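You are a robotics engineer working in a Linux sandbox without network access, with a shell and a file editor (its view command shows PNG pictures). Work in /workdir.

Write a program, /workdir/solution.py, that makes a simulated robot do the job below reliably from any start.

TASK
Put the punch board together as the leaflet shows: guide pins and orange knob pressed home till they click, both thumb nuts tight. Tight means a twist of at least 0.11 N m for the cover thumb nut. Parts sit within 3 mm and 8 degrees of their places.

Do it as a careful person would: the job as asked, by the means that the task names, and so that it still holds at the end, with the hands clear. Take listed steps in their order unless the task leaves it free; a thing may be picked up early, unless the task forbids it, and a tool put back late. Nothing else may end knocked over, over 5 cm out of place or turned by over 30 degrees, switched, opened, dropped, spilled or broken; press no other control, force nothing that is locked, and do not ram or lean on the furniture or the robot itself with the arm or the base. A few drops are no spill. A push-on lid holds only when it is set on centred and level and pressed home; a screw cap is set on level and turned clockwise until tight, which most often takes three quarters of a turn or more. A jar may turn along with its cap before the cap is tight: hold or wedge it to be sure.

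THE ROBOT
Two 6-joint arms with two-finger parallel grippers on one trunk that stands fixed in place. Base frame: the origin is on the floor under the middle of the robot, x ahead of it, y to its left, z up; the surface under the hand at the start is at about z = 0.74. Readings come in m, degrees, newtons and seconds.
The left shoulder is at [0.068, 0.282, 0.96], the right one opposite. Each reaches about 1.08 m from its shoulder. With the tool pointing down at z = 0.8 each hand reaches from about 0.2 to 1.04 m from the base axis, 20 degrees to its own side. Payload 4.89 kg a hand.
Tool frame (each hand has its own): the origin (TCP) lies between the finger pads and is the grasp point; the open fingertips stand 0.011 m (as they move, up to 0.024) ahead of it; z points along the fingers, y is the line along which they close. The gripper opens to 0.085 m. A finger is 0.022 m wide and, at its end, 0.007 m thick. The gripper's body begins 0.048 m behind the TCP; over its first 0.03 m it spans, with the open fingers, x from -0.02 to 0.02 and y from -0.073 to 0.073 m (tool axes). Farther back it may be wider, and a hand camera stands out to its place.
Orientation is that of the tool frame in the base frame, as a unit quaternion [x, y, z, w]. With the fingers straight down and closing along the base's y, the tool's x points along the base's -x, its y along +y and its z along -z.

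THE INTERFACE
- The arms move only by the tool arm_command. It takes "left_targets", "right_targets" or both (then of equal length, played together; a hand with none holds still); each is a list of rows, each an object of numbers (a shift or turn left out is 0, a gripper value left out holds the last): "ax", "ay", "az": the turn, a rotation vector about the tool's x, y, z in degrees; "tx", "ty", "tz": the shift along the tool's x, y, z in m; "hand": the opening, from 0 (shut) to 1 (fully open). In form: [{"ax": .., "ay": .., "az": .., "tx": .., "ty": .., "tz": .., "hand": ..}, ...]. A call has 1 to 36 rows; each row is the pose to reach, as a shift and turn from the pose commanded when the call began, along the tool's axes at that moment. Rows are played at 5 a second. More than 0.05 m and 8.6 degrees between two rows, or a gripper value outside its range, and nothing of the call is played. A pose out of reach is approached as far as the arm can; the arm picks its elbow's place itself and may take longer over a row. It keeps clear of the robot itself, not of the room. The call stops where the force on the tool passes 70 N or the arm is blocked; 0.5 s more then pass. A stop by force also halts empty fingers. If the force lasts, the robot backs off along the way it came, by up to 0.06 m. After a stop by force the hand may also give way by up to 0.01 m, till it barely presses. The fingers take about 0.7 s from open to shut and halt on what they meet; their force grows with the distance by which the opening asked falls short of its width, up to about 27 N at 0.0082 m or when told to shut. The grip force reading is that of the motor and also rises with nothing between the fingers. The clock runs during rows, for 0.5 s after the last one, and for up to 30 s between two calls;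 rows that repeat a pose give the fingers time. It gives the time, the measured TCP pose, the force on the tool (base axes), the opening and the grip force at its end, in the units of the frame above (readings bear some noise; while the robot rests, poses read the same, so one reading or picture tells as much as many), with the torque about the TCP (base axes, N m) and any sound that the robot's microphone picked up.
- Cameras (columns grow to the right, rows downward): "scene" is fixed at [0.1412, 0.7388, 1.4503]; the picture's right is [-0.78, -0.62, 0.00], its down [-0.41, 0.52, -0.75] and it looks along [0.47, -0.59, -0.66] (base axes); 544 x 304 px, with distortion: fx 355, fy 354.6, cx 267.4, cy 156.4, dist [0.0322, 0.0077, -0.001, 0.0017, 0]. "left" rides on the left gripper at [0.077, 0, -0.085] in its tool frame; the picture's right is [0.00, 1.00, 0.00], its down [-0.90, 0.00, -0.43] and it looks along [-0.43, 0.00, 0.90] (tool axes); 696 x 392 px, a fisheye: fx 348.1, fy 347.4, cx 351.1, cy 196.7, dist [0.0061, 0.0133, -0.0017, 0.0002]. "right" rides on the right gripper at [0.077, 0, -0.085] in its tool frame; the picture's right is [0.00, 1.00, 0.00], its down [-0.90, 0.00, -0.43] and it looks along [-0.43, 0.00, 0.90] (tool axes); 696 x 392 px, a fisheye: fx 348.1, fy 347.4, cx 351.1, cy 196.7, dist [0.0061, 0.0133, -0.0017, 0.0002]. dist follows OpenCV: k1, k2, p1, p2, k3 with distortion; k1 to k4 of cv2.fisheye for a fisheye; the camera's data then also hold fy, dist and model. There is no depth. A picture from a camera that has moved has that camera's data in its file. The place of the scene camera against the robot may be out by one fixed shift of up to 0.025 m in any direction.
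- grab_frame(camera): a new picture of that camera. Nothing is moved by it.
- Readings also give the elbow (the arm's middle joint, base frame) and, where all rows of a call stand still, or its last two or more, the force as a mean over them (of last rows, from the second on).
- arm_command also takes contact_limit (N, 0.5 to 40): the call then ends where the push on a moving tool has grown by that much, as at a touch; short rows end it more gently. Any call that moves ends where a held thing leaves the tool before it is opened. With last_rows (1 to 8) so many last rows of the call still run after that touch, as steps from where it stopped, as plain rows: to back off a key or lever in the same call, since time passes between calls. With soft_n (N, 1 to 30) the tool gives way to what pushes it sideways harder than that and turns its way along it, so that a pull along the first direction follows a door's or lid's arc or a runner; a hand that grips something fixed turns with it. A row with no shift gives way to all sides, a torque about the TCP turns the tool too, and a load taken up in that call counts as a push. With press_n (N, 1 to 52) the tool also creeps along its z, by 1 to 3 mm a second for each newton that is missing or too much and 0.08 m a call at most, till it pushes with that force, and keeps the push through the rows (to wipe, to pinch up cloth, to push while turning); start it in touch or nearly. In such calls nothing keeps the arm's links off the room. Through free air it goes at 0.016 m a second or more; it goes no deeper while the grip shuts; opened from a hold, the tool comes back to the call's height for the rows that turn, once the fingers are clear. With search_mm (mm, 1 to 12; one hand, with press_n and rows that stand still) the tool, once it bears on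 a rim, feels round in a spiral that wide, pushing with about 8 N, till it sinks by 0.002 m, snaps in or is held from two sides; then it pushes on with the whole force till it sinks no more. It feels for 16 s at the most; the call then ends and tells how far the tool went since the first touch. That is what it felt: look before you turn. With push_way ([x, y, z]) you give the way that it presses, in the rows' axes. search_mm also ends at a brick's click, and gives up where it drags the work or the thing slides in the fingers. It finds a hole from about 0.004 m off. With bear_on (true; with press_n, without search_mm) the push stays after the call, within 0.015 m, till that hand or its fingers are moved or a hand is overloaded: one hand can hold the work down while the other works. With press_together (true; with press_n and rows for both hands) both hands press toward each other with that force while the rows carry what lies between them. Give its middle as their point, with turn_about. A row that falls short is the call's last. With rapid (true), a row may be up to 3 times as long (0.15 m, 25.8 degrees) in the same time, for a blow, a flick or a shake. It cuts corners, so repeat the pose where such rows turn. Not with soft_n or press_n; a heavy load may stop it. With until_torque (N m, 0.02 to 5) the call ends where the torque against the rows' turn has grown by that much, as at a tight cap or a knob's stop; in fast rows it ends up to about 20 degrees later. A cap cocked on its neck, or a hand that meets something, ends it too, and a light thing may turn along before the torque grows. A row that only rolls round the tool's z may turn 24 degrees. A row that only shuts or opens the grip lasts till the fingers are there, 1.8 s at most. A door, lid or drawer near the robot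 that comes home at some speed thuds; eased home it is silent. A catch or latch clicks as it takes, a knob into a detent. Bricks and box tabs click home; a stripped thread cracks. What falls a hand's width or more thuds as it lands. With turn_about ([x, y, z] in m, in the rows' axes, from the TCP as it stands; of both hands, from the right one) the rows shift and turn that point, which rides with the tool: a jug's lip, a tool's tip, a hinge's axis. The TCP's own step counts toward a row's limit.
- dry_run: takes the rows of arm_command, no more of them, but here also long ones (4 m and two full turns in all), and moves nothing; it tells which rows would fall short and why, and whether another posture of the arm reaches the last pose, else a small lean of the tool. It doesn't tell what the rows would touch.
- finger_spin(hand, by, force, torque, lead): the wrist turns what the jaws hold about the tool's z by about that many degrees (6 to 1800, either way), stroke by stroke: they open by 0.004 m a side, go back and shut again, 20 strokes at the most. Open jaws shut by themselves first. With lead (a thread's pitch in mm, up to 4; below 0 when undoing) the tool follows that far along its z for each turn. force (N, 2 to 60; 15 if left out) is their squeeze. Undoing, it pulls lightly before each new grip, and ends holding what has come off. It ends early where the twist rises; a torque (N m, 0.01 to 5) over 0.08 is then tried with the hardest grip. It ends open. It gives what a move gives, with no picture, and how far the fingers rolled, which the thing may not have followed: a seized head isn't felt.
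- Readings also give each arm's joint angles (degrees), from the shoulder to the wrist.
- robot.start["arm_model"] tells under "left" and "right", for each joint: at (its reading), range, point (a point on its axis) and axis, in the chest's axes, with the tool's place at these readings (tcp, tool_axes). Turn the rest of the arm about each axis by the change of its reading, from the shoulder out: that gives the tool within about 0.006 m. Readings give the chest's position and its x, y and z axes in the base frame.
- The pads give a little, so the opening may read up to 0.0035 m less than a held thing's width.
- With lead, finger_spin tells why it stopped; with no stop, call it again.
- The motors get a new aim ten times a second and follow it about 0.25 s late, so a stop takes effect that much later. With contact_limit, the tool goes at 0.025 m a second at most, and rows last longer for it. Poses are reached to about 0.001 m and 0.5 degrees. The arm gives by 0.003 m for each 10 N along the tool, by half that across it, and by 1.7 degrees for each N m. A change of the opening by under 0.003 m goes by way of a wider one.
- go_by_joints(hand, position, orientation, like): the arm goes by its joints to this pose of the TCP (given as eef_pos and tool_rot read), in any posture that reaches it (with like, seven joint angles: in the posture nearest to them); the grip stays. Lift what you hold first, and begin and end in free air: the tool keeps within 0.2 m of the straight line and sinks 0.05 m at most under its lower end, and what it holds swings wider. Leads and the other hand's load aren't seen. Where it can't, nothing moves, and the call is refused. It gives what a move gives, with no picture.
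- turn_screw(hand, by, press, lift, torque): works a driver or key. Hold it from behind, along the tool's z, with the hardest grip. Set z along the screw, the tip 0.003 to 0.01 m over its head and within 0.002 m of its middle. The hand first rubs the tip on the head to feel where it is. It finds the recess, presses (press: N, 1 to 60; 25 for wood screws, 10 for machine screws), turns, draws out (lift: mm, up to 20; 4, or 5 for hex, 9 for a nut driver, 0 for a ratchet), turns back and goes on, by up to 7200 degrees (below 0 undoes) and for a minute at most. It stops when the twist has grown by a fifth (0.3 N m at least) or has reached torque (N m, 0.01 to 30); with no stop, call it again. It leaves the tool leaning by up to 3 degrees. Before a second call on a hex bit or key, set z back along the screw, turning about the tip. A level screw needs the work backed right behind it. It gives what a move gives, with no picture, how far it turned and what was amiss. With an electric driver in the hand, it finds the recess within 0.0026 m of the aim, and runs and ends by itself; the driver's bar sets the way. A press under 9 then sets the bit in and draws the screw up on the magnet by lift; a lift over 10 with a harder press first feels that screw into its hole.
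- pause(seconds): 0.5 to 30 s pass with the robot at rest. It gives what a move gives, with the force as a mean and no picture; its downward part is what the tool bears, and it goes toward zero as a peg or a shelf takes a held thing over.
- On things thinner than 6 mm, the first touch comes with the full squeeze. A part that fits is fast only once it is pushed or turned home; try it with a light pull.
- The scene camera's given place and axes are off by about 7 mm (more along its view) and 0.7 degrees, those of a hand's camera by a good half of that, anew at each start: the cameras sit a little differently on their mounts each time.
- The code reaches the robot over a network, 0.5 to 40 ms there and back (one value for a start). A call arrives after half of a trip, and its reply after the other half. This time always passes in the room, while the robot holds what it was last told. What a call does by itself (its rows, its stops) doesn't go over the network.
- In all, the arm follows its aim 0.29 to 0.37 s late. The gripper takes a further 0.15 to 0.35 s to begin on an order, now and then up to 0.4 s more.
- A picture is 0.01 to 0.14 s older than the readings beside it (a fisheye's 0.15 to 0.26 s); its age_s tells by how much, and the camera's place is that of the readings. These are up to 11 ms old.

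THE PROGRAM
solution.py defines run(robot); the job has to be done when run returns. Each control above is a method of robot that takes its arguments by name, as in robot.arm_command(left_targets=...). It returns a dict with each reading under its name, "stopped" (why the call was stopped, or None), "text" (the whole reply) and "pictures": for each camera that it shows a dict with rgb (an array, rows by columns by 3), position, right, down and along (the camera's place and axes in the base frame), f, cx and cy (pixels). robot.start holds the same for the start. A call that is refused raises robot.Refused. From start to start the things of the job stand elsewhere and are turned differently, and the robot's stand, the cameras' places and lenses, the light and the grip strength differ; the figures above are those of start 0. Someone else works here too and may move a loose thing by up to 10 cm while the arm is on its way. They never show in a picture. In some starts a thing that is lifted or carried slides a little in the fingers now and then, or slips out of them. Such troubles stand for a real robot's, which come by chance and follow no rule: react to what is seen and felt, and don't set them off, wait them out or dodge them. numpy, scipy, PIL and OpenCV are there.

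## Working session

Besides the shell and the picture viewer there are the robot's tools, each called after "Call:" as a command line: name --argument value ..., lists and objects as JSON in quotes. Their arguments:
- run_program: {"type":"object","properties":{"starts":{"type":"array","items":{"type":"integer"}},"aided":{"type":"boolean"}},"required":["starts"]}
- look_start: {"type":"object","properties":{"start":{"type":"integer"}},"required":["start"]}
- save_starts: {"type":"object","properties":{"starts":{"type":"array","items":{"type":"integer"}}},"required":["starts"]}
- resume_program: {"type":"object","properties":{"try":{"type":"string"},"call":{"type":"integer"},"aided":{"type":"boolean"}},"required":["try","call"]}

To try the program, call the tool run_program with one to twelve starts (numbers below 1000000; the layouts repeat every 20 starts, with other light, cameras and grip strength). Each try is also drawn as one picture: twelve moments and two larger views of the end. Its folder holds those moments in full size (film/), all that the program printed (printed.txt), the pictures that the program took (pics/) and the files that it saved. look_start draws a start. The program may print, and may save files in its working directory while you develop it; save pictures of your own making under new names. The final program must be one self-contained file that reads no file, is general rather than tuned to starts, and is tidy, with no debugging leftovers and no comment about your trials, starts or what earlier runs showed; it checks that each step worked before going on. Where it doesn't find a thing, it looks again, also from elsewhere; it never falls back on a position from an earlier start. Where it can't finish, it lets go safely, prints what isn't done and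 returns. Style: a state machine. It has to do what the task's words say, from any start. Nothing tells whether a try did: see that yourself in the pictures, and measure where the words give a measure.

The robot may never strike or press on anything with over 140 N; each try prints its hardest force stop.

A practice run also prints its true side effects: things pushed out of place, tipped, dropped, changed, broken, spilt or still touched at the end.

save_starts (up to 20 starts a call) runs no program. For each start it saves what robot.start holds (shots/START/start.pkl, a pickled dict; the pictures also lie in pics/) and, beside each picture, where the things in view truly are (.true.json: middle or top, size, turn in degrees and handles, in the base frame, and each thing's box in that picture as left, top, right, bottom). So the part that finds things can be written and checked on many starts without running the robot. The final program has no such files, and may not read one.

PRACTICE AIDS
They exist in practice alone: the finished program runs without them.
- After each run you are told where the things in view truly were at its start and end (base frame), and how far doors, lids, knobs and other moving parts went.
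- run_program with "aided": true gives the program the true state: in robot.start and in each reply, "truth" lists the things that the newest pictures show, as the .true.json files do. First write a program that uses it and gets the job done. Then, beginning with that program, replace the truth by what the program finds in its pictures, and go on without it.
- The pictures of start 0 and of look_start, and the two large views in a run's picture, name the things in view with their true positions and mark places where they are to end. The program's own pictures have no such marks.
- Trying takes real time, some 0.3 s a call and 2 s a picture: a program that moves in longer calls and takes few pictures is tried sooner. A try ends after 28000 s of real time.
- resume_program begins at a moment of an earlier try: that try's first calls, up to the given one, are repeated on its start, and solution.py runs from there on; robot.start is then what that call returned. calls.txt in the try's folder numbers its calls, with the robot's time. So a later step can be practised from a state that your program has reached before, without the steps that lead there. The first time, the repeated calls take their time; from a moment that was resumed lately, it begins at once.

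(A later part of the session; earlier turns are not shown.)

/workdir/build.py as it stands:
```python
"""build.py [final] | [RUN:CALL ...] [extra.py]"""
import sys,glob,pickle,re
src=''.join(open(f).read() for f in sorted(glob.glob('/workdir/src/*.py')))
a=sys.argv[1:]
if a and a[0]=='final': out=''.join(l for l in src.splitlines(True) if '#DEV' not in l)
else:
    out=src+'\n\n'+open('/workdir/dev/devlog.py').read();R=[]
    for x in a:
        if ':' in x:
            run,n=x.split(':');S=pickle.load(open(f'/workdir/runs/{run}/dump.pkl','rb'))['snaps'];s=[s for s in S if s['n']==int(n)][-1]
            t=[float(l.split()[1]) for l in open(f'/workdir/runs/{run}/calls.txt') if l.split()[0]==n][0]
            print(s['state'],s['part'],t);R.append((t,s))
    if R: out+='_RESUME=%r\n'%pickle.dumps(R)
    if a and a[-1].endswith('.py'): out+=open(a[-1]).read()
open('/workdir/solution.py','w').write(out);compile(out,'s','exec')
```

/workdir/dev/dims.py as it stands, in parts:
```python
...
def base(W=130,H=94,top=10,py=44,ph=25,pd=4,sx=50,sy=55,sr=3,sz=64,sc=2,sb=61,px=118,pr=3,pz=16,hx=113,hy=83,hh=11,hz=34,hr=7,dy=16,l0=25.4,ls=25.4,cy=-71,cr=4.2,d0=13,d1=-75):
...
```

```bash
cd /workdir && cat src/d_arm.py src/h_plan.py
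```

```text
# ---------------------------------------------------------------- an arm

FULL_STRETCH = 812.0
POSE_SCATTER = np.diag(np.square([0.45, 0.45, 0.45, 0.12, 0.12, 0.12]))


class Dropped(Exception):
    """What the hand held has slipped out of it."""


class Arm:
    """One arm with its gripper and its camera."""

    def __init__(self, robot, side):
        self.robot, self.side = robot, side
        self.sign = 1 if side == "left" else -1
        self.shoulder = 1000 * (np.array(robot.start["arm_model"][side]["point"][0]) + robot.start["chest position"])
        self.home = shift(430, 480 * self.sign, 980) @ DOWN
        self.mount = np.zeros(10)
        self.holding = self.clicked = False
        self.note(robot.start)
        self.opening = self.width

    def note(self, reply):
        self.tool = shift(*np.array(reply[self.side + "_eef_pos"]) * 1000)
        self.tool[:3, :3] = Rotation.from_quat(reply[self.side + "_tool_rot"]).as_matrix()
        self.aim, self.doubt = self.tool, 4 * POSE_SCATTER
        self.width = 1000 * reply[self.side + "_width"]
        self.force = np.array(reply.get(self.side + "_mean force", reply[self.side + "_force"]))
        devnote(self, reply)  #DEV
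        return self.listen(reply)

    def listen(self, reply):
        self.clicked |= bool(re.search("heard:.*(snap|click)", reply.get("text", "")))
        return reply

    def posture(self, tool):
        """How far the arm must stretch for a pose, its pan, its wrist's roll and its wrist's joints."""
        wrist = apply(tool, [0, 0, -242])
        out = wrist - self.shoulder
        pan = heading(out) + self.sign * np.degrees(np.arcsin(134 / max(134, np.hypot(*out[:2]))))
        across = turn(z=pan)[:3, 1]
        ahead = unit(np.cross(tool[:3, 2], across))
        inner = wrist - 100 * ahead
        outer = inner + self.sign * 134 * across
        roll = np.degrees(np.arctan2(-ahead @ tool[:3, 1], -ahead @ tool[:3, 0]))
        return np.linalg.norm(outer - self.shoulder), pan, roll, np.array([inner, outer])

    def reaches(self, tool, spare=0.0):
        stretch, _, roll, joints = self.posture(tool)
        ahead = np.hypot(*(joints[1] - self.shoulder)[:2])
        return stretch < FULL_STRETCH - spare and ahead > 190 and abs(roll) < 168 and joints[0, 2] > TABLE + 85

    def drawn_in(self, tool):
        """The pose, shifted towards the shoulder as far as it is out of reach."""
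        beyond = max(0.0, self.posture(tool)[0] - FULL_STRETCH + 3)
        return shift(*1.1 * beyond * unit((self.shoulder - tool[:3, 3])[:2])) @ tool

    def lean_and_yaw(self, tool):
        """A pose's turn as a lean and a yaw, counted so that the wrist never has to pass its stop."""
        lean = swing(-UP, tool[:3, 2])
        _, pan, roll, _ = self.posture(tool)
        yaw = heading(-(inv(lean) @ tool)[:3, 0])
        return np.r_[turn_of(lean)[:2], pan + roll + wrap(yaw - pan - roll)]

    def path(self, goals, step):
        """Poses about step mm apart on straight lines through the goals; long steps ease in and out."""
        poses = [self.aim]
        for goal in goals:
            a, b = (np.r_[pose[:3, 3], self.lean_and_yaw(pose)] for pose in (poses[-1], goal))
            count = int(max(np.linalg.norm((b - a)[:3]) / step, np.linalg.norm((b - a)[3:]) / 7)) + 1
            strides = np.r_[0.4, np.ones(count - 1), 0.5, 0.2] if step > 16 else np.ones(count)
            between = a + np.outer(np.cumsum(strides) / strides.sum(), b - a)
            poses += [shift(*v[:3]) @ turn(v[3], v[4]) @ turn(z=v[5]) @ DOWN for v in between]
        return poses[1:]

    def follow(self, start, end, doubt):
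        """Rows count from the commanded pose, which the readings show only roughly: this keeps track of it."""
        back = inv(end) @ start
        carry = np.kron(np.eye(2), back[:3, :3])
        carry[:3, 3:] = np.radians(np.cross(back[:3, 3], back[:3, :3].T).T)
        doubt = carry @ doubt @ carry.T + 0.02 * POSE_SCATTER
        miss = inv(end) @ self.tool
        miss = np.r_[miss[:3, 3], turn_of(miss)]
        weight = np.linalg.inv(doubt + POSE_SCATTER)
        if miss @ weight @ miss < 60:
            self.aim, self.doubt = end @ nudge(doubt @ weight @ miss), doubt - doubt @ weight @ doubt
        else: log('   aim lost', miss)  #DEV

    def play(self, poses, width=None, **options):
        self.opening = self.opening if width is None else float(np.clip(width, 0, 85))
        for chunk in np.array_split(poses, (len(poses) + 35) // 36):
            aim, doubt, before, rows = self.aim, self.doubt, self.width, []
            for step in inv(aim) @ chunk:
                row = dict(zip(("tx", "ty", "tz", "ax", "ay", "az"), np.r_[step[:3, 3] / 1000, turn_of(step)].tolist()))
                rows.append(row if width is None else dict(row, hand=self.opening / 85))
            reply = self.note(self.robot.arm_command(**{self.side + "_targets": rows}, **options))
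            slipped = self.width < before - 2 and "left the tool" in reply["text"]
            if self.holding and (slipped or self.width < self.opening + 2.5):
                raise Dropped
            if reply["stopped"]:
                break
            if "press_n" not in options:
                self.follow(aim, chunk[-1], doubt)
        return reply

    def move(self, *goals, step=42, rest=1, width=None, **options):
        """Goes through the goals in straight lines, step mm a row, and rests for some rows."""
        poses = self.path(goals, step) or [self.aim]
        return self.play(poses + poses[-1:] * rest, width, **options)

    def grip(self, width):
        return self.move(rest=2, width=width)

    def feel(self, goal, step, force=4):
        """Goes slowly towards the goal. Tells whether a touch stopped it."""
        return bool(self.move(goal, step=step, contact_limit=force)["stopped"])

    def press(self, force, **options):
        """Presses straight down and eases off again."""
        self.move(rest=10, press_n=force, push_way=(-self.tool[2, :3]).tolist(), **options)
        log('   pressed', force, self.tool[:3, 3], self.force, self.clicked)  #DEV
        for _ in range(4):
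            if self.force[2] > 2:
                self.move(shift(z=0.35 * self.force[2] + 0.6) @ self.aim, step=4, rest=2)

    def view(self):
        view = View(self.listen(self.robot.grab_frame(camera=self.side))["pictures"][self.side], self.tool @ CAMERA)
        view.side, view.tool = self.side, self.tool
        view.correct(self.mount)
        view.mask(hand_shape(round(self.width), False), self.tool, 5 if self.mount.any() else 35)
        devview(self, view)  #DEV
        return view


def viewpoint(target, distance, yaw, pitch=0.0, roll=0.0):
    """The tool pose that shows the target a little above the middle of the picture, clear of the fingers."""
    tool = turn(z=yaw) @ turn(y=-pitch) @ turn(x=roll) @ DOWN
    return placed(tool, target - apply(tool @ CAMERA @ turn(x=8), [0, 0, distance]))


# ---------------------------------------------------------------- planning a grasp

Plan = namedtuple("Plan", "cost arm source hold target slack width opening", defaults=(np.inf,) + (None,) * 7)
LEANS = (0, 4, -4, 9, -9, 15, -15, 22, -22, 30, -30, 38, -38, 45, -45, 52, -52)
ALL_LEANS = tuple(range(-165, 181, 15))


class Planner(Finder):
    """Chooses the arm and the hold that take a part from where it lies to where it is wanted."""

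    def __init__(self, robot):
        super().__init__(robot)
        self.tried = []

    def seat_of(self, part):
        return (part.host or self.base).pose @ part.seat

    def follow_hosts(self):
        """Moves the parts that are built on another part along with it."""
        for part in self.parts:
            if part.done and part.host:
                part.pose = self.seat_of(part) if part.host in self.things() else None

    @staticmethod
    def hold(grip, way, floor, lying, terrain):
        """The tool's pose on a part, as deep as the floor and the terrain under its poses allow, and its weakness."""
        frame, height, width = grip
        tips = way @ shift(z=min(height / 2 + 3, 16))
        corners = [(a, side * (width / 2 + out), 0) for a in (-11, 0, 11) for side in (-1, 1) for out in (2, 13)]
        tips = shift(z=max(0, floor - apply(tips, corners)[:, 2].min())) @ tips
        for pose in lying:
            up = (pose @ tips)[2, :3] * (1, 0, 1)
            tips = tips @ shift(*up * max(0, 1.6 - terrain.clearance(apply(pose @ tips, corners))) / (up @ up + 1e-6))
        touched = apply(inv(tips) @ frame, np.outer(np.arange(-height / 2, height / 2, 0.25), UP))
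        bite = 0.25 * np.sum((np.abs(touched[:, 0]) < 11) & (touched[:, 2] < 0))
        return tips @ shift(z=-fingertips(width)), 25 / bite ** 2 if bite > 2.4 else np.inf

    def strain(self, arm, tool, rise):
        """How awkward it is for the arm to come down to a pose; infinite if it can't. What was tried counts worse."""
        tilt, raised = angle(tool[:3, 2], -UP), shift(z=rise) @ tool
        if tilt > 56 or abs(tool[2, 1]) > 0.66 or not (arm.reaches(tool) and arm.reaches(raised)):
            return np.inf
        stretch, _, roll, _ = arm.posture(raised)
        tried = sum(np.all(np.less(gap(tool, other), (6, 12))) for other in self.tried)
        return (tilt / 30) ** 2 + 4 * tool[2, 1] ** 2 + (roll / 220) ** 2 + max(0, stretch - 795) / 30 + 1.5 * tried

    def squeeze(self, arm, tool, opening, part):
        """How tight it is round the hand on its way down to a pose; infinite if it would touch something."""
        room = np.concatenate([self.clearances(arm, shift(z=z) @ tool, opening, part) for z in (0, 15)])
        return 0.5 * np.exp(-room / 2).sum() if room.min() > 0.7 else np.inf

    def easiest(self, arm, options, opening, part, bound):
        """The best of some options, each a cost, a tool pose and more, once the room round the hand is counted."""
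        best = (bound,)
        for cost, tool, *more in sorted(options, key=lambda option: option[0]):
            if cost >= best[0]:
                break
            cost += self.squeeze(arm, tool, opening, part)
            if cost < best[0]:
                best = (cost, tool, *more)
        return best if len(best) > 1 else None

    def puts(self, arm, part, hold, targets, most_slack, cost):
        """The options to put a part down. A round part that is laid on its side had best point at the robot."""
        for target, slack in product(targets, {0, most_slack / 2, most_slack}):
            tool = shift(z=slack) @ target @ hold
            averted = part.round * (1 - target[2, 2]) * max(0, target[0, 2] + 0.85)
            yield cost + slack / 6 + 3 * averted + self.strain(arm, tool, part.stroke + 5), tool, target, slack

    def plan(self, part, targets, seated, leans, asides=(0,), plays=(14, 7)):
        """The best way to one of the targets; the hand may lean, stand aside and leave more or less play."""
        best, sources, terrain = Plan(), part.equals(part.pose), self.terrain(part, 1)
        sides = (90,) if part.round else (90, -90)
        for aside, lean, grip, side in product(asides, leans, part.grips, sides):
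            way, width = grip.frame @ turn(z=side) @ turn(y=lean) @ DOWN @ shift(x=aside), grip.width
            floor = part.floor - part.slack * (abs(lean) > 25) if seated else -np.inf
            holds = [(source, *self.hold(grip, way, floor, [source] if seated else [targets[0], source], terrain))
                     for source in sources if (source @ way)[2, 2] < -0.55]
            for arm in self.arms:
                picks = [(weakness + self.strain(arm, source @ hold, 20), source @ hold, source, hold)
                         for source, hold, weakness in holds]
                for play in plays:
                    extra = abs(lean) / 100 * seated + abs(aside) / 10 + 4 / play
                    pick = self.easiest(arm, picks, width + play, part, best.cost - extra)
                    if not pick:
                        continue
                    cost, _, source, hold = pick
                    if hand_shape(round(width + 3)).distances(apply(inv(hold), part.shape.skin)).min() > 0.5:
                        puts = self.puts(arm, part, hold, targets, part.slack * seated, cost + extra)
                        put = self.easiest(arm, puts, width + 8, part, best.cost)
                        best = Plan(put[0], arm, source, hold, *put[2:], width, width + play) if put else best
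        return best

    def free_spot(self, part):
        """A level place with room for the part, as handy for both arms as there is."""
        middle, radius = np.mean([board.pose[:3, 3] for board in self.boards], 0), round(part.shape.radius)
        spots = np.array([middle + (x, y, 0) for x in range(-130, 130, 10) for y in range(-420, 421, 10)])
        spots[:, 2] = self.terrain(part, radius + 12).under(spots)
        level = (spots[:, 2] < self.terrain(part, -radius).under(spots) + 1) & (spots[:, 2] < TABLE + 8)
        room = np.hstack([thing.shape.distances(apply(inv(thing.pose), spots + 5 * UP))[:, int(thing in self.boards):]
                          for thing in self.things(part)]).min(1) - radius
        far = np.max([np.linalg.norm((spots - arm.shoulder)[:, :2], axis=1) for arm in self.arms], 0)
        away = np.linalg.norm(spots - part.middle, axis=1)
        return spots[np.argmin(1000 * ~level + 8 * np.maximum(45 - room, 0) + np.maximum(far, 800) + 0.2 * away)]

    def plan_to_seat(self, part):
        return self.plan(part, part.equals(self.seat_of(part)), True, LEANS[:1] if isinstance(part, Nut) else LEANS)

    def plan_to_table(self, part):
        """A plan to lay the part down at a handy spot: the right way up, or else as near to that as can be."""
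        ways = sorted((rest for rest in part.rests[1:] + part.fallen if rest[2, 2] < 0.7), key=lambda rest: -rest[2, 2])
        spot = shift(*self.free_spot(part))
        for asides, plays in (((0,), (14, 7)), ((0, 8, -8, 9.7, -9.7, 15, -15), (9, 4))):
            for rest in (part.rests[0], *ways):
                targets = [spot @ turn(z=yaw) @ part.resting(rest) for yaw in range(0, 360, 30)]
                if part.round and rest is not UPRIGHT:
                    targets = [target @ turn(z=90) for target in targets]
                plan = self.plan(part, targets, False, LEANS if rest[2, 2] > 0.7 else ALL_LEANS, asides, plays)
                if plan.arm:
                    return plan
        return Plan()

    def off_leaflet(self, points):
        leaflet = self.leaflet
        return np.inf if leaflet.pose is None else leaflet.shape.distances(apply(inv(leaflet.pose), points)).min(1)

    def lanes(self, part):
        """The lanes along which shut fingers can push the part: their cost, the fingertips' pose and their stroke."""
        terrain, skin = self.terrain(part), apply(part.pose, part.shape.skin)
        ground, top = terrain.under(skin).min(), skin[:, 2].max()
        room = cv2.distanceTransform(np.uint8(terrain.heights < ground + 2), cv2.DIST_L2, 5)
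        walls = [heading(thing.pose[:3, 0]) for thing in self.around(part, part.middle, 40)]
        if abs(part.pose[2, 1]) > 0.9 and not part.round:       # it stands on its edge, and is best tipped over
            frame = shift(*part.middle[:2], top - 5) @ turn(z=heading(-part.pose[:3, 2]))
            start = frame @ shift(apply(inv(frame), skin)[:, 0].min() - 14)
            yield -50, start @ turn(z=90), (top - ground + 6) * frame[:3, 0]
        for yaw, quarter, length in product([*range(0, 90, 15), *walls], range(0, 360, 90), (12, 22, 40, 70, 110, 160)):
            frame = shift(*part.middle[:2]) @ turn(z=yaw + quarter)
            if room[terrain.cells(apply(frame, [(x, 0, 0) for x in range(length)]))].min() < 1.5:
                continue
            pushed = skin + length * frame[:3, 0]
            gain = np.minimum(room[terrain.cells(pushed)], self.off_leaflet(pushed) / 2).clip(0, 22).mean()
            for aside, (spin, deep, wide) in product((0, 6, -6, 9.5, -9.5), ((90, 8, 11), (0, 11, 7.5))):
                start = frame @ shift(apply(inv(frame), skin)[:, 0].min() - deep - 6, aside)
                swept = [(x, y, 0) for x in range(-deep, length + deep + 8, 2) for y in np.linspace(-wide, wide, 5)]
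                z = terrain.under(apply(start, swept)).max() + 0.8
                z = max(z, ground + (1.6 if spin else 3.6))
                if z < top - 0.7:
                    cost = abs(length - 40) / 30 + abs(aside) / 3 + 30 / wide + 8 / (top - z) - gain
                    yield cost, shift(z=z) @ start @ turn(z=spin), (length + 6) * frame[:3, 0]

    def plan_to_shove(self, part):
        """The arm, and the poses between which its shut fingers push the part to where it has more room."""
        best, lanes = Plan(), sorted(self.lanes(part), key=lambda lane: lane[0])
        for (cost, tips, stroke), spin, lean, arm in product(lanes[:60], (0, 180), (0, 12, 25), self.arms):
            start = about(tips[:3, 3], shift(z=lean / 4.5) @ turn(y=-lean)) @ tips @ turn(z=spin) @ DOWN
            poses = [shift(*share * stroke) @ start @ shift(z=-fingertips(0)) for share in np.linspace(0, 1, 7)]
            cost += lean / 2 + 4 * self.strain(arm, poses[0], 20) + self.strain(arm, poses[-1], 20)
            if cost < best.cost and all(self.clearances(arm, pose, 0, part).min() > 0.4 for pose in poses):
                best = Plan(cost, arm, poses[0], target=poses[-1])
        return best.arm, best.source, best.target

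    def plan_from_above(self, part, tool, opening, leans):
        """The arm, and the pose turned about the part's axis or leaning a little, that is easiest to come down to."""
        best, pivot = Plan(), apply(part.pose, (0, 0, part.shape.skin[:, 2].max()))
        tools = [about(pivot, turn(z=yaw) @ turn(y=lean)) @ tool for yaw in range(0, 360, 30) for lean in leans]
        for arm in self.arms:
            options = [(self.strain(arm, tool, 10) + 0.3 * (arm is not part.arm), tool) for tool in tools]
            found = self.easiest(arm, options, opening, part, best.cost)
            if found:
                best = Plan(found[0], arm, target=found[1])
        return best.arm, best.target
```

```bash
cd /workdir && python3 build.py final && cp -r src src_v8 && cp solution.py solution_033.py && md5sum solution.py && wc -l solution.py
```

```text
85ba764d3d3b832eae7a9f1d69f7ef48  solution.py
2075 solution.py
```

Call:
run_program --starts '[182,183,184,185,186,187,188,189,190,191,192,193]' --aided false

```text
start 182: the program ran to its end; ended at 1503 s after 555 calls; force stops 0; side effects: none; picture: runs/033_start182/film.png
truly, at the start (base frame, m): punch board base middle [0.725, 0.015, 0.772], turned 95.0 degrees; die block middle [0.532, 0.414, 0.747], turned -2.0 degrees; coil spring middle [0.65, 0.32, 0.753], turned -131.0 degrees; inch fence middle [0.844, 0.439, 0.749], turned 152.0 degrees; coil spring middle [0.692, 0.217, 0.753], turned 37.0 degrees; centimetre fence middle [0.87, 0.312, 0.745], turned 99.0 degrees; notch punch middle [0.828, -0.475, 0.751], turned 156.0 degrees; head cover middle [0.795, -0.215, 0.761], turned -80.0 degrees; brown scoring stylus middle [0.763, -0.369, 0.8], turned -90.0 degrees;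 guide pin middle [0.625, 0.42, 0.765], turned -90.0 degrees; guide pin middle [0.625, 0.37, 0.765], turned -90.0 degrees; cover thumb nut middle [0.59, -0.417, 0.751], turned 173.0 degrees; cover thumb nut middle [0.653, -0.475, 0.747], turned 86.0 degrees; orange push knob middle [0.532, -0.086, 0.753], turned -174.0 degrees; first punch parts board middle [0.695, 0.325, 0.749], turned -90.0 degrees; second punch parts board middle [0.678, -0.274, 0.754], turned -90.0 degrees
truly, at the end (base frame, m): punch board base middle [0.725, 0.014, 0.772], turned 95.0 degrees; die block middle [0.68, 0.01, 0.752], turned 95.0 degrees; inch fence middle [0.677, -0.07, 0.755], turned 95.0 degrees; centimetre fence middle [0.663, 0.087, 0.755], turned 95.0 degrees; head cover middle [0.681, 0.01, 0.777], turned 95.0 degrees; brown scoring stylus middle [0.632, 0.118, 0.804], turned -48.0 degrees; cover thumb nut middle [0.665, 0.059, 0.801], turned -112.0 degrees; cover thumb nut middle [0.674, -0.041, 0.801], turned 80.0 degrees; orange push knob middle [0.686, 0.011, 0.796], turned 168.0 degrees; first punch parts board middle [0.695, 0.325, 0.749], turned -90.0 degrees; second punch parts board middle [0.678, -0.274, 0.754], turned -90.0 degrees
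The inch fence slipped out of the hand.
The head cover slipped out of the hand.
The punch board is put together.

start 183: the program ran to its end; ended at 1286 s after 466 calls; force stops 0; side effects: none; picture: runs/033_start183/film.png
truly, at the start (base frame, m): punch board base middle [0.775, 0.12, 0.772], turned -90.0 degrees; die block middle [0.621, 0.303, 0.753], turned -79.0 degrees; coil spring middle [0.673, 0.275, 0.747], turned -54.0 degrees; inch fence middle [0.698, 0.424, 0.751], turned -11.0 degrees; coil spring middle [0.626, 0.233, 0.747], turned 14.0 degrees; centimetre fence middle [0.795, 0.314, 0.751], turned 53.0 degrees; notch punch middle [0.643, -0.365, 0.751], turned 39.0 degrees; head cover middle [0.852, -0.129, 0.761], turned -145.0 degrees; brown scoring stylus middle [0.82, -0.261, 0.8], turned -88.0 degrees; guide pin middle [0.675, 0.52, 0.765], turned -90.0 degrees; guide pin middle [0.675, 0.47, 0.765], turned -90.0 degrees; cover thumb nut middle [0.987, -0.16, 0.747], turned 120.0 degrees; cover thumb nut middle [0.615, -0.118, 0.753], turned 74.0 degrees; orange push knob middle [0.92, -0.26, 0.753], turned -85.0 degrees; first punch parts board middle [0.745, 0.425, 0.749], turned -90.0 degrees; second punch parts board middle [0.732, -0.169, 0.754], turned -88.0 degrees
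truly, at the end (base frame, m): punch board base middle [0.775, 0.121, 0.772], turned -90.0 degrees; die block middle [0.82, 0.121, 0.752], turned -90.0 degrees; inch fence middle [0.831, 0.199, 0.755], turned -90.0 degrees; centimetre fence middle [0.831, 0.043, 0.755], turned -90.0 degrees; head cover middle [0.819, 0.12, 0.777], turned -90.0 degrees; brown scoring stylus middle [0.859, 0.008, 0.804], turned -74.0 degrees; cover thumb nut middle [0.83, 0.171, 0.801], turned -157.0 degrees; cover thumb nut middle [0.83, 0.071, 0.801], turned 130.0 degrees; orange push knob middle [0.813, 0.121, 0.796], turned -107.0 degrees; first punch parts board middle [0.745, 0.425, 0.749], turned -90.0 degrees
The punch board is put together.

start 184: the program ran to its end; ended at 1214 s after 428 calls; force stops 0; side effects: none; picture: runs/033_start184/film.png
truly, at the start (base frame, m): punch board base middle [0.79, -0.046, 0.772], turned -86.0 degrees; die block middle [0.611, 0.409, 0.751], turned -169.0 degrees; coil spring middle [0.717, 0.313, 0.753], turned 136.0 degrees; inch fence middle [0.789, 0.121, 0.745], turned 2.0 degrees; coil spring middle [0.621, -0.094, 0.747], turned 42.0 degrees; centimetre fence middle [0.845, 0.22, 0.751], turned -20.0 degrees; notch punch middle [0.89, -0.284, 0.751], turned 116.0 degrees; head cover middle [0.673, -0.339, 0.763], turned -2.0 degrees; brown scoring stylus middle [0.817, -0.431, 0.8], turned -91.0 degrees; guide pin middle [0.676, 0.374, 0.765], turned -88.0 degrees; guide pin middle [0.677, 0.324, 0.765], turned -88.0 degrees; cover thumb nut middle [0.575, -0.318, 0.747], turned 162.0 degrees; cover thumb nut middle [0.795, -0.25, 0.753], turned 13.0 degrees; orange push knob middle [0.939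, -0.361, 0.753], turned -109.0 degrees; first punch parts board middle [0.749, 0.281, 0.749], turned -88.0 degrees; second punch parts board middle [0.733, -0.335, 0.754], turned -91.0 degrees
truly, at the end (base frame, m): punch board base middle [0.79, -0.045, 0.772], turned -86.0 degrees; die block middle [0.834, -0.042, 0.752], turned -86.0 degrees; inch fence middle [0.839, 0.036, 0.755], turned -86.0 degrees; centimetre fence middle [0.851, -0.119, 0.755], turned -86.0 degrees; notch punch middle [0.836, -0.042, 0.773], turned -86.0 degrees; head cover middle [0.833, -0.042, 0.777], turned -86.0 degrees; brown scoring stylus middle [0.881, -0.151, 0.804], turned -81.0 degrees; cover thumb nut middle [0.841, 0.009, 0.801], turned 129.0 degrees; cover thumb nut middle [0.848, -0.091, 0.801], turned 31.0 degrees; orange push knob middle [0.828, -0.043, 0.796], turned -107.0 degrees; second punch parts board middle [0.733, -0.335, 0.754], turned -91.0 degrees; first punch parts board middle [0.748, 0.281, 0.749], turned -88.0 degrees
The punch board is put together.

start 185: the program ran to its end; ended at 1302 s after 462 calls; force stops 0; side effects: none; picture: runs/033_start185/film.png
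truly, at the start (base frame, m): punch board base middle [0.667, 0.072, 0.772], turned -17.0 degrees; die block middle [0.67, 0.487, 0.753], turned -165.0 degrees; coil spring middle [0.551, 0.26, 0.747], turned 126.0 degrees; inch fence middle [0.521, 0.353, 0.745], turned 69.0 degrees; coil spring middle [0.865, 0.346, 0.747], turned 47.0 degrees; centimetre fence middle [0.856, 0.255, 0.745], turned -97.0 degrees; notch punch middle [0.75, -0.422, 0.751], turned 90.0 degrees; head cover middle [0.864, -0.236, 0.76], turned 158.0 degrees; brown scoring stylus middle [0.78, -0.33, 0.8], turned -90.0 degrees; guide pin middle [0.625, 0.47, 0.765], turned -90.0 degrees; guide pin middle [0.625, 0.42, 0.765], turned -90.0 degrees; cover thumb nut middle [0.838, -0.103, 0.747], turned 1.0 degrees; cover thumb nut middle [0.712, -0.35, 0.753], turned 1.0 degrees; orange push knob middle [0.529, -0.105, 0.753], turned 47.0 degrees; second punch parts board middle [0.695, -0.235, 0.754], turned -90.0 degrees; first punch parts board middle [0.695, 0.375, 0.749], turned -90.0 degrees
truly, at the end (base frame, m): punch board base middle [0.666, 0.073, 0.772], turned -16.0 degrees; die block middle [0.679, 0.116, 0.752], turned -16.0 degrees; inch fence middle [0.607, 0.149, 0.755], turned -16.0 degrees; centimetre fence middle [0.757, 0.103, 0.755], turned -16.0 degrees; head cover middle [0.678, 0.115, 0.777], turned -16.0 degrees; brown scoring stylus middle [0.797, 0.121, 0.804], turned -58.0 degrees; cover thumb nut middle [0.633, 0.14, 0.801], turned -14.0 degrees; cover thumb nut middle [0.729, 0.112, 0.801], turned 81.0 degrees; orange push knob middle [0.677, 0.11, 0.796], turned 76.0 degrees; first punch parts board middle [0.695, 0.375, 0.749], turned -90.0 degrees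; second punch parts board middle [0.695, -0.235, 0.754], turned -90.0 degrees
The right thumb nut slipped out of the hand.
The punch board is put together.

start 186: the program ran to its end; ended at 1302 s after 471 calls; force stops 0; side effects: none; picture: runs/033_start186/film.png
truly, at the start (base frame, m): punch board base middle [0.772, 0.066, 0.772], turned 109.0 degrees; die block middle [0.618, 0.4, 0.747], turned -129.0 degrees; coil spring middle [0.795, 0.449, 0.753], turned 73.0 degrees; inch fence middle [0.656, 0.515, 0.745], turned 8.0 degrees; coil spring middle [0.874, 0.552, 0.747], turned 84.0 degrees; centimetre fence middle [0.845, 0.341, 0.751], turned 92.0 degrees; notch punch middle [0.934, -0.008, 0.751], turned 48.0 degrees; head cover middle [0.896, -0.138, 0.761], turned 174.0 degrees; brown scoring stylus middle [0.88, -0.33, 0.8], turned -90.0 degrees; guide pin middle [0.733, 0.468, 0.765], turned -91.0 degrees; guide pin middle [0.731, 0.418, 0.765], turned -91.0 degrees; cover thumb nut middle [0.804, -0.125, 0.753], turned 75.0 degrees; cover thumb nut middle [0.932, -0.279, 0.747], turned -119.0 degrees; orange push knob middle [0.765, -0.424, 0.753], turned -140.0 degrees; second punch parts board middle [0.795, -0.235, 0.754], turned -90.0 degrees; first punch parts board middle [0.8, 0.371, 0.749], turned -91.0 degrees
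truly, at the end (base frame, m): punch board base middle [0.771, 0.067, 0.772], turned 109.0 degrees; die block middle [0.73, 0.052, 0.752], turned 109.0 degrees; inch fence middle [0.745, -0.025, 0.755], turned 109.0 degrees; centimetre fence middle [0.694, 0.122, 0.755], turned 109.0 degrees; head cover middle [0.73, 0.052, 0.777], turned 109.0 degrees; brown scoring stylus middle [0.657, 0.145, 0.804], turned -54.0 degrees; cover thumb nut middle [0.703, 0.096, 0.801], turned 105.0 degrees; cover thumb nut middle [0.736, 0.002, 0.801], turned -140.0 degrees; orange push knob middle [0.736, 0.054, 0.796], turned -85.0 degrees
The punch board is put together.

start 187: the program ran to its end; ended at 1276 s after 463 calls; force stops 0; side effects: none; picture: runs/033_start187/film.png
truly, at the start (base frame, m): punch board base middle [0.736, 0.038, 0.772], turned -85.0 degrees; die block middle [0.783, 0.544, 0.747], turned 90.0 degrees; coil spring middle [0.605, 0.026, 0.747], turned 127.0 degrees; inch fence middle [0.732, 0.349, 0.751], turned 127.0 degrees; coil spring middle [0.752, 0.443, 0.753], turned 59.0 degrees; centimetre fence middle [0.557, 0.252, 0.749], turned -129.0 degrees; notch punch middle [0.557, 0.081, 0.751], turned 165.0 degrees; head cover middle [0.71, -0.217, 0.763], turned -111.0 degrees; brown scoring stylus middle [0.769, -0.369, 0.8], turned -93.0 degrees; guide pin middle [0.625, 0.42, 0.765], turned -90.0 degrees; guide pin middle [0.625, 0.37, 0.765], turned -90.0 degrees; cover thumb nut middle [0.556, -0.087, 0.747], turned 176.0 degrees; cover thumb nut middle [0.565, -0.187, 0.75], turned 64.0 degrees; orange push knob middle [0.527, -0.369, 0.753], turned 175.0 degrees; first punch parts board middle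 [0.695, 0.325, 0.749], turned -90.0 degrees; second punch parts board middle [0.688, -0.27, 0.754], turned -93.0 degrees
truly, at the end (base frame, m): punch board base middle [0.734, 0.039, 0.772], turned -85.0 degrees; die block middle [0.779, 0.043, 0.752], turned -85.0 degrees; inch fence middle [0.782, 0.123, 0.755], turned -85.0 degrees; centimetre fence middle [0.797, -0.033, 0.755], turned -85.0 degrees; head cover middle [0.778, 0.043, 0.777], turned -85.0 degrees; brown scoring stylus middle [0.827, -0.065, 0.804], turned -58.0 degrees; cover thumb nut middle [0.784, 0.094, 0.801], turned 173.0 degrees; cover thumb nut middle [0.794, -0.005, 0.801], turned 84.0 degrees; orange push knob middle [0.773, 0.043, 0.796], turned -148.0 degrees; first punch parts board middle [0.695, 0.325, 0.749], turned -90.0 degrees; second punch parts board middle [0.688, -0.27, 0.754], turned -93.0 degrees
The punch board is put together.

start 188: the program ran to its end; ended at 1606 s after 610 calls; force stops 0; side effects: none; picture: runs/033_start188/film.png
truly, at the start (base frame, m): punch board base middle [0.775, 0.008, 0.772], turned 179.0 degrees; die block middle [0.682, 0.159, 0.747], turned 5.0 degrees; coil spring middle [0.643, 0.344, 0.747], turned -98.0 degrees; inch fence middle [0.947, 0.268, 0.749], turned -45.0 degrees; coil spring middle [0.786, 0.196, 0.746], turned -10.0 degrees; centimetre fence middle [0.808, 0.379, 0.751], turned -117.0 degrees; notch punch middle [0.616, -0.413, 0.751], turned 102.0 degrees; head cover middle [0.866, -0.191, 0.763], turned 41.0 degrees; brown scoring stylus middle [0.88, -0.38, 0.8], turned -90.0 degrees; guide pin middle [0.737, 0.434, 0.765], turned -91.0 degrees; guide pin middle [0.736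, 0.384, 0.765], turned -91.0 degrees; cover thumb nut middle [0.944, -0.292, 0.747], turned 30.0 degrees; cover thumb nut middle [0.861, -0.473, 0.747], turned 116.0 degrees; orange push knob middle [0.874, -0.308, 0.759], turned -11.0 degrees; first punch parts board middle [0.806, 0.337, 0.749], turned -91.0 degrees
truly, at the end (base frame, m): punch board base middle [0.772, 0.001, 0.772], turned 179.0 degrees; die block middle [0.771, -0.043, 0.752], turned 179.0 degrees; inch fence middle [0.849, -0.055, 0.755], turned 179.0 degrees; centimetre fence middle [0.693, -0.052, 0.755], turned 178.0 degrees; notch punch middle [0.771, -0.045, 0.773], turned 179.0 degrees; head cover middle [0.772, -0.043, 0.777], turned 179.0 degrees; brown scoring stylus middle [0.659, -0.078, 0.804], turned -68.0 degrees; guide pin middle [0.758, -0.053, 0.769], turned -101.0 degrees; guide pin middle [0.784, -0.054, 0.769], turned -97.0 degrees; cover thumb nut middle [0.821, -0.055, 0.801], turned 56.0 degrees; cover thumb nut middle [0.721, -0.052, 0.801], turned 77.0 degrees; orange push knob middle [0.771, -0.037, 0.796], turned 48.0 degrees
The punch board is put together.

start 189: the program ran to its end; ended at 1372 s after 492 calls; force stops 0; side effects: none; picture: runs/033_start189/film.png
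truly, at the start (base frame, m): punch board base middle [0.74, -0.061, 0.772], turned -86.0 degrees; die block middle [0.538, -0.114, 0.747], turned -172.0 degrees; coil spring middle [0.523, 0.127, 0.747], turned 82.0 degrees; inch fence middle [0.748, 0.37, 0.75], turned -43.0 degrees; coil spring middle [0.646, 0.223, 0.753], turned -42.0 degrees; centimetre fence middle [0.556, 0.357, 0.75], turned -41.0 degrees; notch punch middle [0.963, -0.443, 0.751], turned -147.0 degrees; head cover middle [0.825, -0.3, 0.761], turned 8.0 degrees; brown scoring stylus middle [0.78, -0.48, 0.8], turned -90.0 degrees; guide pin middle [0.622, 0.327, 0.765], turned -89.0 degrees; guide pin middle [0.624, 0.277, 0.765], turned -89.0 degrees; cover thumb nut middle [0.727, -0.481, 0.753], turned 2.0 degrees; cover thumb nut middle [0.588, -0.178, 0.747], turned -111.0 degrees; orange push knob middle [0.537, -0.593, 0.753], turned 88.0 degrees; first punch parts board middle [0.695, 0.234, 0.749], turned -89.0 degrees; second punch parts board middle [0.695, -0.385, 0.754], turned -90.0 degrees
truly, at the end (base frame, m): punch board base middle [0.739, -0.062, 0.772], turned -86.0 degrees; die block middle [0.783, -0.058, 0.752], turned -86.0 degrees; inch fence middle [0.788, 0.02, 0.755], turned -86.0 degrees; centimetre fence middle [0.799, -0.136, 0.755], turned -86.0 degrees; notch punch middle [0.785, -0.059, 0.773], turned -86.0 degrees; head cover middle [0.783, -0.06, 0.777], turned -86.0 degrees; brown scoring stylus middle [0.83, -0.167, 0.804], turned -67.0 degrees; cover thumb nut middle [0.797, -0.108, 0.801], turned 12.0 degrees; cover thumb nut middle [0.79, -0.008, 0.801], turned -131.0 degrees; orange push knob middle [0.778, -0.059, 0.796], turned 176.0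 degrees; second punch parts board middle [0.695, -0.385, 0.754], turned -90.0 degrees; first punch parts board middle [0.695, 0.234, 0.749], turned -89.0 degrees
The punch board is put together.

start 190: the program ran to its end; ended at 1289 s after 458 calls; force stops 0; side effects: none; picture: runs/033_start190/film.png
truly, at the start (base frame, m): punch board base middle [0.704, 0.033, 0.772], turned 170.0 degrees; die block middle [0.846, 0.335, 0.753], turned -153.0 degrees; coil spring middle [0.918, 0.292, 0.747], turned -99.0 degrees; inch fence middle [0.677, 0.346, 0.751], turned -23.0 degrees; coil spring middle [0.741, 0.181, 0.747], turned 159.0 degrees; centimetre fence middle [0.876, 0.468, 0.75], turned 65.0 degrees; notch punch middle [0.967, -0.349, 0.751], turned -133.0 degrees; head cover middle [0.686, -0.43, 0.76], turned -89.0 degrees; brown scoring stylus middle [0.828, -0.333, 0.8], turned -87.0 degrees; guide pin middle [0.675, 0.47, 0.765], turned -90.0 degrees; guide pin middle [0.675, 0.42, 0.765], turned -90.0 degrees; cover thumb nut middle [0.578, -0.311, 0.747], turned 63.0 degrees; cover thumb nut middle [0.794, -0.259, 0.753], turned -164.0 degrees; orange push knob middle [0.927, -0.202, 0.753], turned 15.0 degrees; first punch parts board middle [0.745, 0.375, 0.749], turned -90.0 degrees; second punch parts board middle [0.738, -0.242, 0.754], turned -87.0 degrees
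truly, at the end (base frame, m): punch board base middle [0.703, 0.033, 0.772], turned 169.0 degrees; die block middle [0.695, -0.01, 0.752], turned 170.0 degrees; inch fence middle [0.771, -0.035, 0.755], turned 169.0 degrees; centimetre fence middle [0.616, -0.007, 0.755], turned 170.0 degrees; notch punch middle [0.694, -0.012, 0.773], turned 170.0 degrees; head cover middle [0.695, -0.01, 0.777], turned 170.0 degrees; brown scoring stylus middle [0.578, -0.028, 0.804], turned -50.0 degrees; guide pin middle [0.681, -0.018, 0.769], turned -121.0 degrees; guide pin middle [0.706, -0.023, 0.769], turned -124.0 degrees; cover thumb nut middle [0.742, -0.03, 0.801], turned 70.0 degrees; cover thumb nut middle [0.644, -0.012, 0.801], turned 165.0 degrees; orange push knob middle [0.696, -0.004, 0.796], turned 16.0 degrees; first punch parts board middle [0.745, 0.375, 0.749], turned -90.0 degrees
The punch board is put together.

start 191: the program ran to its end; ended at 1216 s after 432 calls; force stops 0; side effects: none; picture: runs/033_start191/film.png
truly, at the start (base frame, m): punch board base middle [0.663, 0.037, 0.772], turned -160.0 degrees; die block middle [0.659, 0.37, 0.753], turned 168.0 degrees; coil spring middle [0.814, 0.231, 0.747], turned -12.0 degrees; inch fence middle [0.498, 0.353, 0.745], turned -79.0 degrees; coil spring middle [0.593, 0.466, 0.747], turned 177.0 degrees; centimetre fence middle [0.826, 0.504, 0.745], turned -39.0 degrees; notch punch middle [0.602, -0.376, 0.757], turned -111.0 degrees; head cover middle [0.508, -0.182, 0.758], turned 79.0 degrees; brown scoring stylus middle [0.746, -0.356, 0.8], turned -88.0 degrees; guide pin middle [0.575, 0.42, 0.765], turned -90.0 degrees; guide pin middle [0.575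, 0.37, 0.765], turned -90.0 degrees; cover thumb nut middle [0.905, -0.272, 0.747], turned 45.0 degrees; cover thumb nut middle [0.654, -0.433, 0.747], turned 62.0 degrees; orange push knob middle [0.705, -0.238, 0.759], turned -35.0 degrees; first punch parts board middle [0.645, 0.325, 0.749], turned -90.0 degrees; second punch parts board middle [0.658, -0.265, 0.754], turned -88.0 degrees
truly, at the end (base frame, m): punch board base middle [0.662, 0.036, 0.772], turned -161.0 degrees; die block middle [0.677, -0.006, 0.752], turned -161.0 degrees; inch fence middle [0.754, 0.01, 0.755], turned -161.0 degrees; centimetre fence middle [0.606, -0.042, 0.755], turned -161.0 degrees; notch punch middle [0.678, -0.008, 0.773], turned -161.0 degrees; head cover middle [0.677, -0.005, 0.777], turned -161.0 degrees; brown scoring stylus middle [0.585, -0.079, 0.804], turned -50.0 degrees; cover thumb nut middle [0.728, 0.001, 0.801], turned 73.0 degrees; cover thumb nut middle [0.633, -0.032, 0.801], turned 76.0 degrees; orange push knob middle [0.676, 0.0, 0.796], turned -4.0 degrees; first punch parts board middle [0.645, 0.325, 0.749], turned -90.0 degrees; second punch parts board middle [0.658, -0.265, 0.754], turned -88.0 degrees
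The punch board is put together.

start 192: the program ran to its end; ended at 1575 s after 624 calls; force stops 0; side effects: none; picture: runs/033_start192/film.png
truly, at the start (base frame, m): punch board base middle [0.667, -0.071, 0.772], turned -86.0 degrees; die block middle [0.735, 0.139, 0.753], turned -15.0 degrees; coil spring middle [0.666, 0.231, 0.753], turned -103.0 degrees; inch fence middle [0.678, 0.399, 0.749], turned 69.0 degrees; coil spring middle [0.58, 0.135, 0.753], turned 23.0 degrees; centimetre fence middle [0.589, 0.398, 0.749], turned -91.0 degrees; notch punch middle [0.534, -0.185, 0.751], turned -118.0 degrees; head cover middle [0.84, -0.177, 0.757], turned 86.0 degrees; brown scoring stylus middle [0.763, -0.493, 0.8], turned -93.0 degrees; guide pin middle [0.621, 0.333, 0.765], turned -88.0 degrees; guide pin middle [0.622, 0.283, 0.765], turned -88.0 degrees; cover thumb nut middle [0.692, -0.513, 0.753], turned -55.0 degrees; cover thumb nut middle [0.86, -0.297, 0.747], turned 54.0 degrees; orange push knob middle [0.544, -0.495, 0.756], turned -67.0 degrees; first punch parts board middle [0.693, 0.24, 0.749], turned -88.0 degrees; second punch parts board middle [0.683, -0.394, 0.754], turned -93.0 degrees
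truly, at the end (base frame, m): punch board base middle [0.666, -0.07, 0.772], turned -86.0 degrees; die block middle [0.71, -0.067, 0.752], turned -87.0 degrees; inch fence middle [0.716, 0.012, 0.755], turned -87.0 degrees; centimetre fence middle [0.725, -0.145, 0.755], turned -86.0 degrees; notch punch middle [0.712, -0.067, 0.773], turned -87.0 degrees; head cover middle [0.71, -0.067, 0.777], turned -86.0 degrees; brown scoring stylus middle [0.757, -0.176, 0.804], turned -65.0 degrees; guide pin middle [0.72, -0.054, 0.769], turned -136.0 degrees; guide pin middle [0.721, -0.08, 0.769], turned 133.0 degrees; cover thumb nut middle [0.724, -0.116, 0.801], turned -41.0 degrees; cover thumb nut middle [0.717, -0.017, 0.801], turned 16.0 degrees; orange push knob middle [0.704, -0.068, 0.796], turned -34.0 degrees; second punch parts board middle [0.683, -0.394, 0.754], turned -93.0 degrees; first punch parts board middle [0.694, 0.24, 0.749], turned -88.0 degrees
The left guide pin slipped out of the hand.
The notch punch slipped out of the hand.
The centimetre fence slipped out of the hand.
The punch board is put together.

start 193: the program ran to its end; ended at 1284 s after 472 calls; force stops 0; side effects: none; picture: runs/033_start193/film.png
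truly, at the start (base frame, m): punch board base middle [0.835, 0.021, 0.772], turned -90.0 degrees; die block middle [0.643, 0.452, 0.751], turned -126.0 degrees; coil spring middle [0.953, 0.337, 0.747], turned -62.0 degrees; inch fence middle [0.642, 0.308, 0.749], turned 166.0 degrees; coil spring middle [0.874, 0.294, 0.753], turned -74.0 degrees; centimetre fence middle [0.783, 0.281, 0.751], turned 110.0 degrees; notch punch middle [0.682, -0.097, 0.751], turned 13.0 degrees; head cover middle [0.805, -0.239, 0.763], turned -118.0 degrees; brown scoring stylus middle [0.884, -0.385, 0.8], turned -86.0 degrees; guide pin middle [0.72, 0.434, 0.765], turned -86.0 degrees; guide pin middle [0.723, 0.384, 0.765], turned -86.0 degrees; cover thumb nut middle [0.97, -0.11, 0.747], turned -48.0 degrees; cover thumb nut middle [1.01, -0.227, 0.747], turned -33.0 degrees; orange push knob middle [0.675, -0.425, 0.757], turned 15.0 degrees; first punch parts board middle [0.796, 0.344, 0.749], turned -86.0 degrees; second punch parts board middle [0.793, -0.297, 0.754], turned -86.0 degrees
truly, at the end (base frame, m): punch board base middle [0.817, 0.015, 0.772], turned -90.0 degrees; die block middle [0.862, 0.015, 0.752], turned -90.0 degrees; inch fence middle [0.873, 0.094, 0.755], turned -90.0 degrees; centimetre fence middle [0.873, -0.064, 0.755], turned -90.0 degrees; head cover middle [0.861, 0.014, 0.777], turned -90.0 degrees; brown scoring stylus middle [0.901, -0.097, 0.804], turned -59.0 degrees; cover thumb nut middle [0.872, -0.035, 0.801], turned -39.0 degrees; cover thumb nut middle [0.872, 0.065, 0.801], turned -42.0 degrees; orange push knob middle [0.856, 0.015, 0.796], turned -78.0 degrees
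The punch board is put together.
```

```bash
cd /workdir && ls runs/033_start182 && head -c 1500 runs/033_start182/calls.txt && echo && tail -3 runs/033_start182/calls.txt && cat tmp/ends.py && python3 tmp/ends.py 033
cat > tmp/chk033.py <<'E'
import numpy as np
# base(x,y,yaw), die, inch, cm, cover, stylus, nutA, nutB, knob
R={182:[(725,14,95),(680,10),(677,-70),(663,87),(681,10),(632,118),(665,59),(674,-41),(686,11)],
183:[(775,121,-90),(820,121),(831,199),(831,43),(819,120),(859,8),(830,171),(830,71),(813,121)],
184:[(790,-45,-86),(834,-42),(839,36),(851,-119),(833,-42),(881,-151),(841,9),(848,-91),(828,-43)],
185:[(666,73,-16),(679,116),(607,149),(757,103),(678,115),(797,121),(633,140),(729,112),(677,110)],
186:[(771,67,109),(730,52),(745,-25),(694,122),(730,52),(657,145),(703,96),(736,2),(736,54)],
187:[(734,39,-85),(779,43),(782,123),(797,-33),(778,43),(827,-65),(784,94),(794,-5),(773,43)],
188:[(772,1,179),(771,-43),(849,-55),(693,-52),(772,-43),(659,-78),(821,-55),(721,-52),(771,-37)],
189:[(739,-62,-86),(783,-58),(788,20),(799,-136),(783,-60),(830,-167),(797,-108),(790,-8),(778,-59)],
190:[(703,33,169.4),(695,-10),(771,-35),(616,-7),(695,-10),(578,-28),(742,-30),(644,-12),(696,-4)],
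191:[(662,36,-161),(677,-6),(754,10),(606,-42),(677,-5),(585,-79),(728,1),(633,-32),(676,0)],
192:[(666,-70,-86.4),(710,-67),(716,12),(725,-145),(710,-67),(757,-176),(724,-116),(717,-17),(704,-68)],
193:[(817,15,-90),(862,15),(873,94),(873,-64),(861,14),(901,-97),(872,-35),(872,65),(856,15)]}
seat=np.array([(0,44),(-78.5,55),(78.5,55),(0,45),(112,83),(-50,55),(50,55),(0,40.1)])
print('start   die inch cm cover stylus nut nut knob (mm off)')
for s,r in R.items():
    a=np.radians(r[0][2]);M=np.array([[np.cos(a),np.sin(a)],[-np.sin(a),np.cos(a)]])
    L=(np.array(r[1:])-r[0][:2])@M.T
    if L[5,0]>0: L[[5,6]]=L[[6,5]]
    print(s,np.linalg.norm(L-seat,axis=1).round(1))
E
python3 tmp/chk033.py
```

```text
calls.txt
film
film.png
pics
printed.txt
solution.py
1 3.1 s arm_command
2 5.9 s arm_command
3 5.9 s grab_frame
4 8.2 s arm_command
5 8.2 s grab_frame
6 10.6 s arm_command
7 10.6 s grab_frame
8 13.1 s arm_command
9 13.1 s grab_frame
10 15.4 s arm_command
11 15.5 s grab_frame
12 17.8 s arm_command
13 17.8 s grab_frame
14 20.3 s arm_command
15 20.3 s grab_frame
16 22.7 s arm_command
17 22.7 s grab_frame
18 25.0 s arm_command
19 25.0 s grab_frame
20 29.6 s arm_command
21 32.1 s arm_command
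22 32.1 s grab_frame
23 34.4 s arm_command
24 34.4 s grab_frame
25 36.7 s arm_command
26 36.7 s grab_frame
27 39.5 s arm_command
28 39.5 s grab_frame
29 41.8 s arm_command
30 41.8 s grab_frame
31 44.1 s arm_command
32 44.2 s grab_frame
33 46.7 s arm_command
34 46.7 s grab_frame
35 49.0 s arm_command
36 49.0 s grab_frame
37 51.4 s arm_command
38 51.4 s grab_frame
39 63.0 s arm_command
40 63.0 s grab_frame
41 65.3 s arm_command
42 65.3 s grab_frame
43 69.1 s arm_command
44 69.1 s grab_frame
45 72.4 s arm_command
46 72.5 s grab_frame
47 77.8 s arm_command
48 77.8 s grab_frame
49 80.4 s arm_command
50 80.4 s grab_frame
51 84.2 s arm_command
52 84.2 s grab_frame
53 87.6 s arm_command
54 87.6 s grab_frame
55 95.1 s arm_command
56 99.5 s arm_command
57 99.5 s grab_frame
58 101.8 s arm_command
59 101.8 s grab_frame
60 105.6 s arm_command
61 105.6 s grab_frame
62 109.0 s arm_command
63 109.0 s grab_frame
64 114.4 s arm_command
65 114.4 s grab_frame
66 116.9 s arm_command
67 116.9 s grab_frame
68 120.7 s arm_command
69 120.7 s grab_frame
70 124.1 s arm_co
553 1493.5 s grab_frame
554 1501.0 s arm_command
555 1502.7 s arm_command
import sys,glob,cv2,numpy as np
ims=[]
for d in sorted(glob.glob(f'runs/{sys.argv[1]}*')):
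    p=sorted(glob.glob(d+'/pics/*.png'))[-1]
    im=cv2.imread(p)[20:300,160:540].copy();cv2.putText(im,d[-8:],(4,16),0,0.55,(0,255,255),2);ims.append(im)
while len(ims)%4: ims.append(0*ims[0])
cv2.imwrite('tmp/ends.png',np.vstack([np.hstack(ims[i:i+4]) for i in range(0,len(ims),4)]))
start   die inch cm cover stylus nut nut knob (mm off)
182 [1.2 1.  0.5 0.8 0.7 0.7 0.9 1.1]
183 [1.  1.1 1.1 1.4 1.4 0.  0.  2.1]
184 [0.1 1.2 0.8 1.9 0.4 0.5 0.4 2.2]
185 [1.1 2.  1.3 1.3 1.  0.4 0.2 1.5]
186 [0.9 0.5 1.4 1.6 1.3 0.7 0.5 2.9]
187 [1.2 1.  2.  0.8 0.7 0.6 1.3 1.1]
188 [0.2 0.6 0.8 1.3 2.1 0.1 1.1 2.1]
189 [0.9 0.4 0.6 1.4 1.  0.5 0.4 1. ]
190 [0.3 1.1 0.5 1.3 0.4 0.3 0.3 2.4]
191 [0.8 0.5 0.5 1.6 1.9 1.1 0.5 2.1]
192 [0.3 0.2 0.8 0.9 1.3 0.8 0.4 2.1]
193 [1.  1.1 1.1 1.4 1.  0.  0.  1.1]
```

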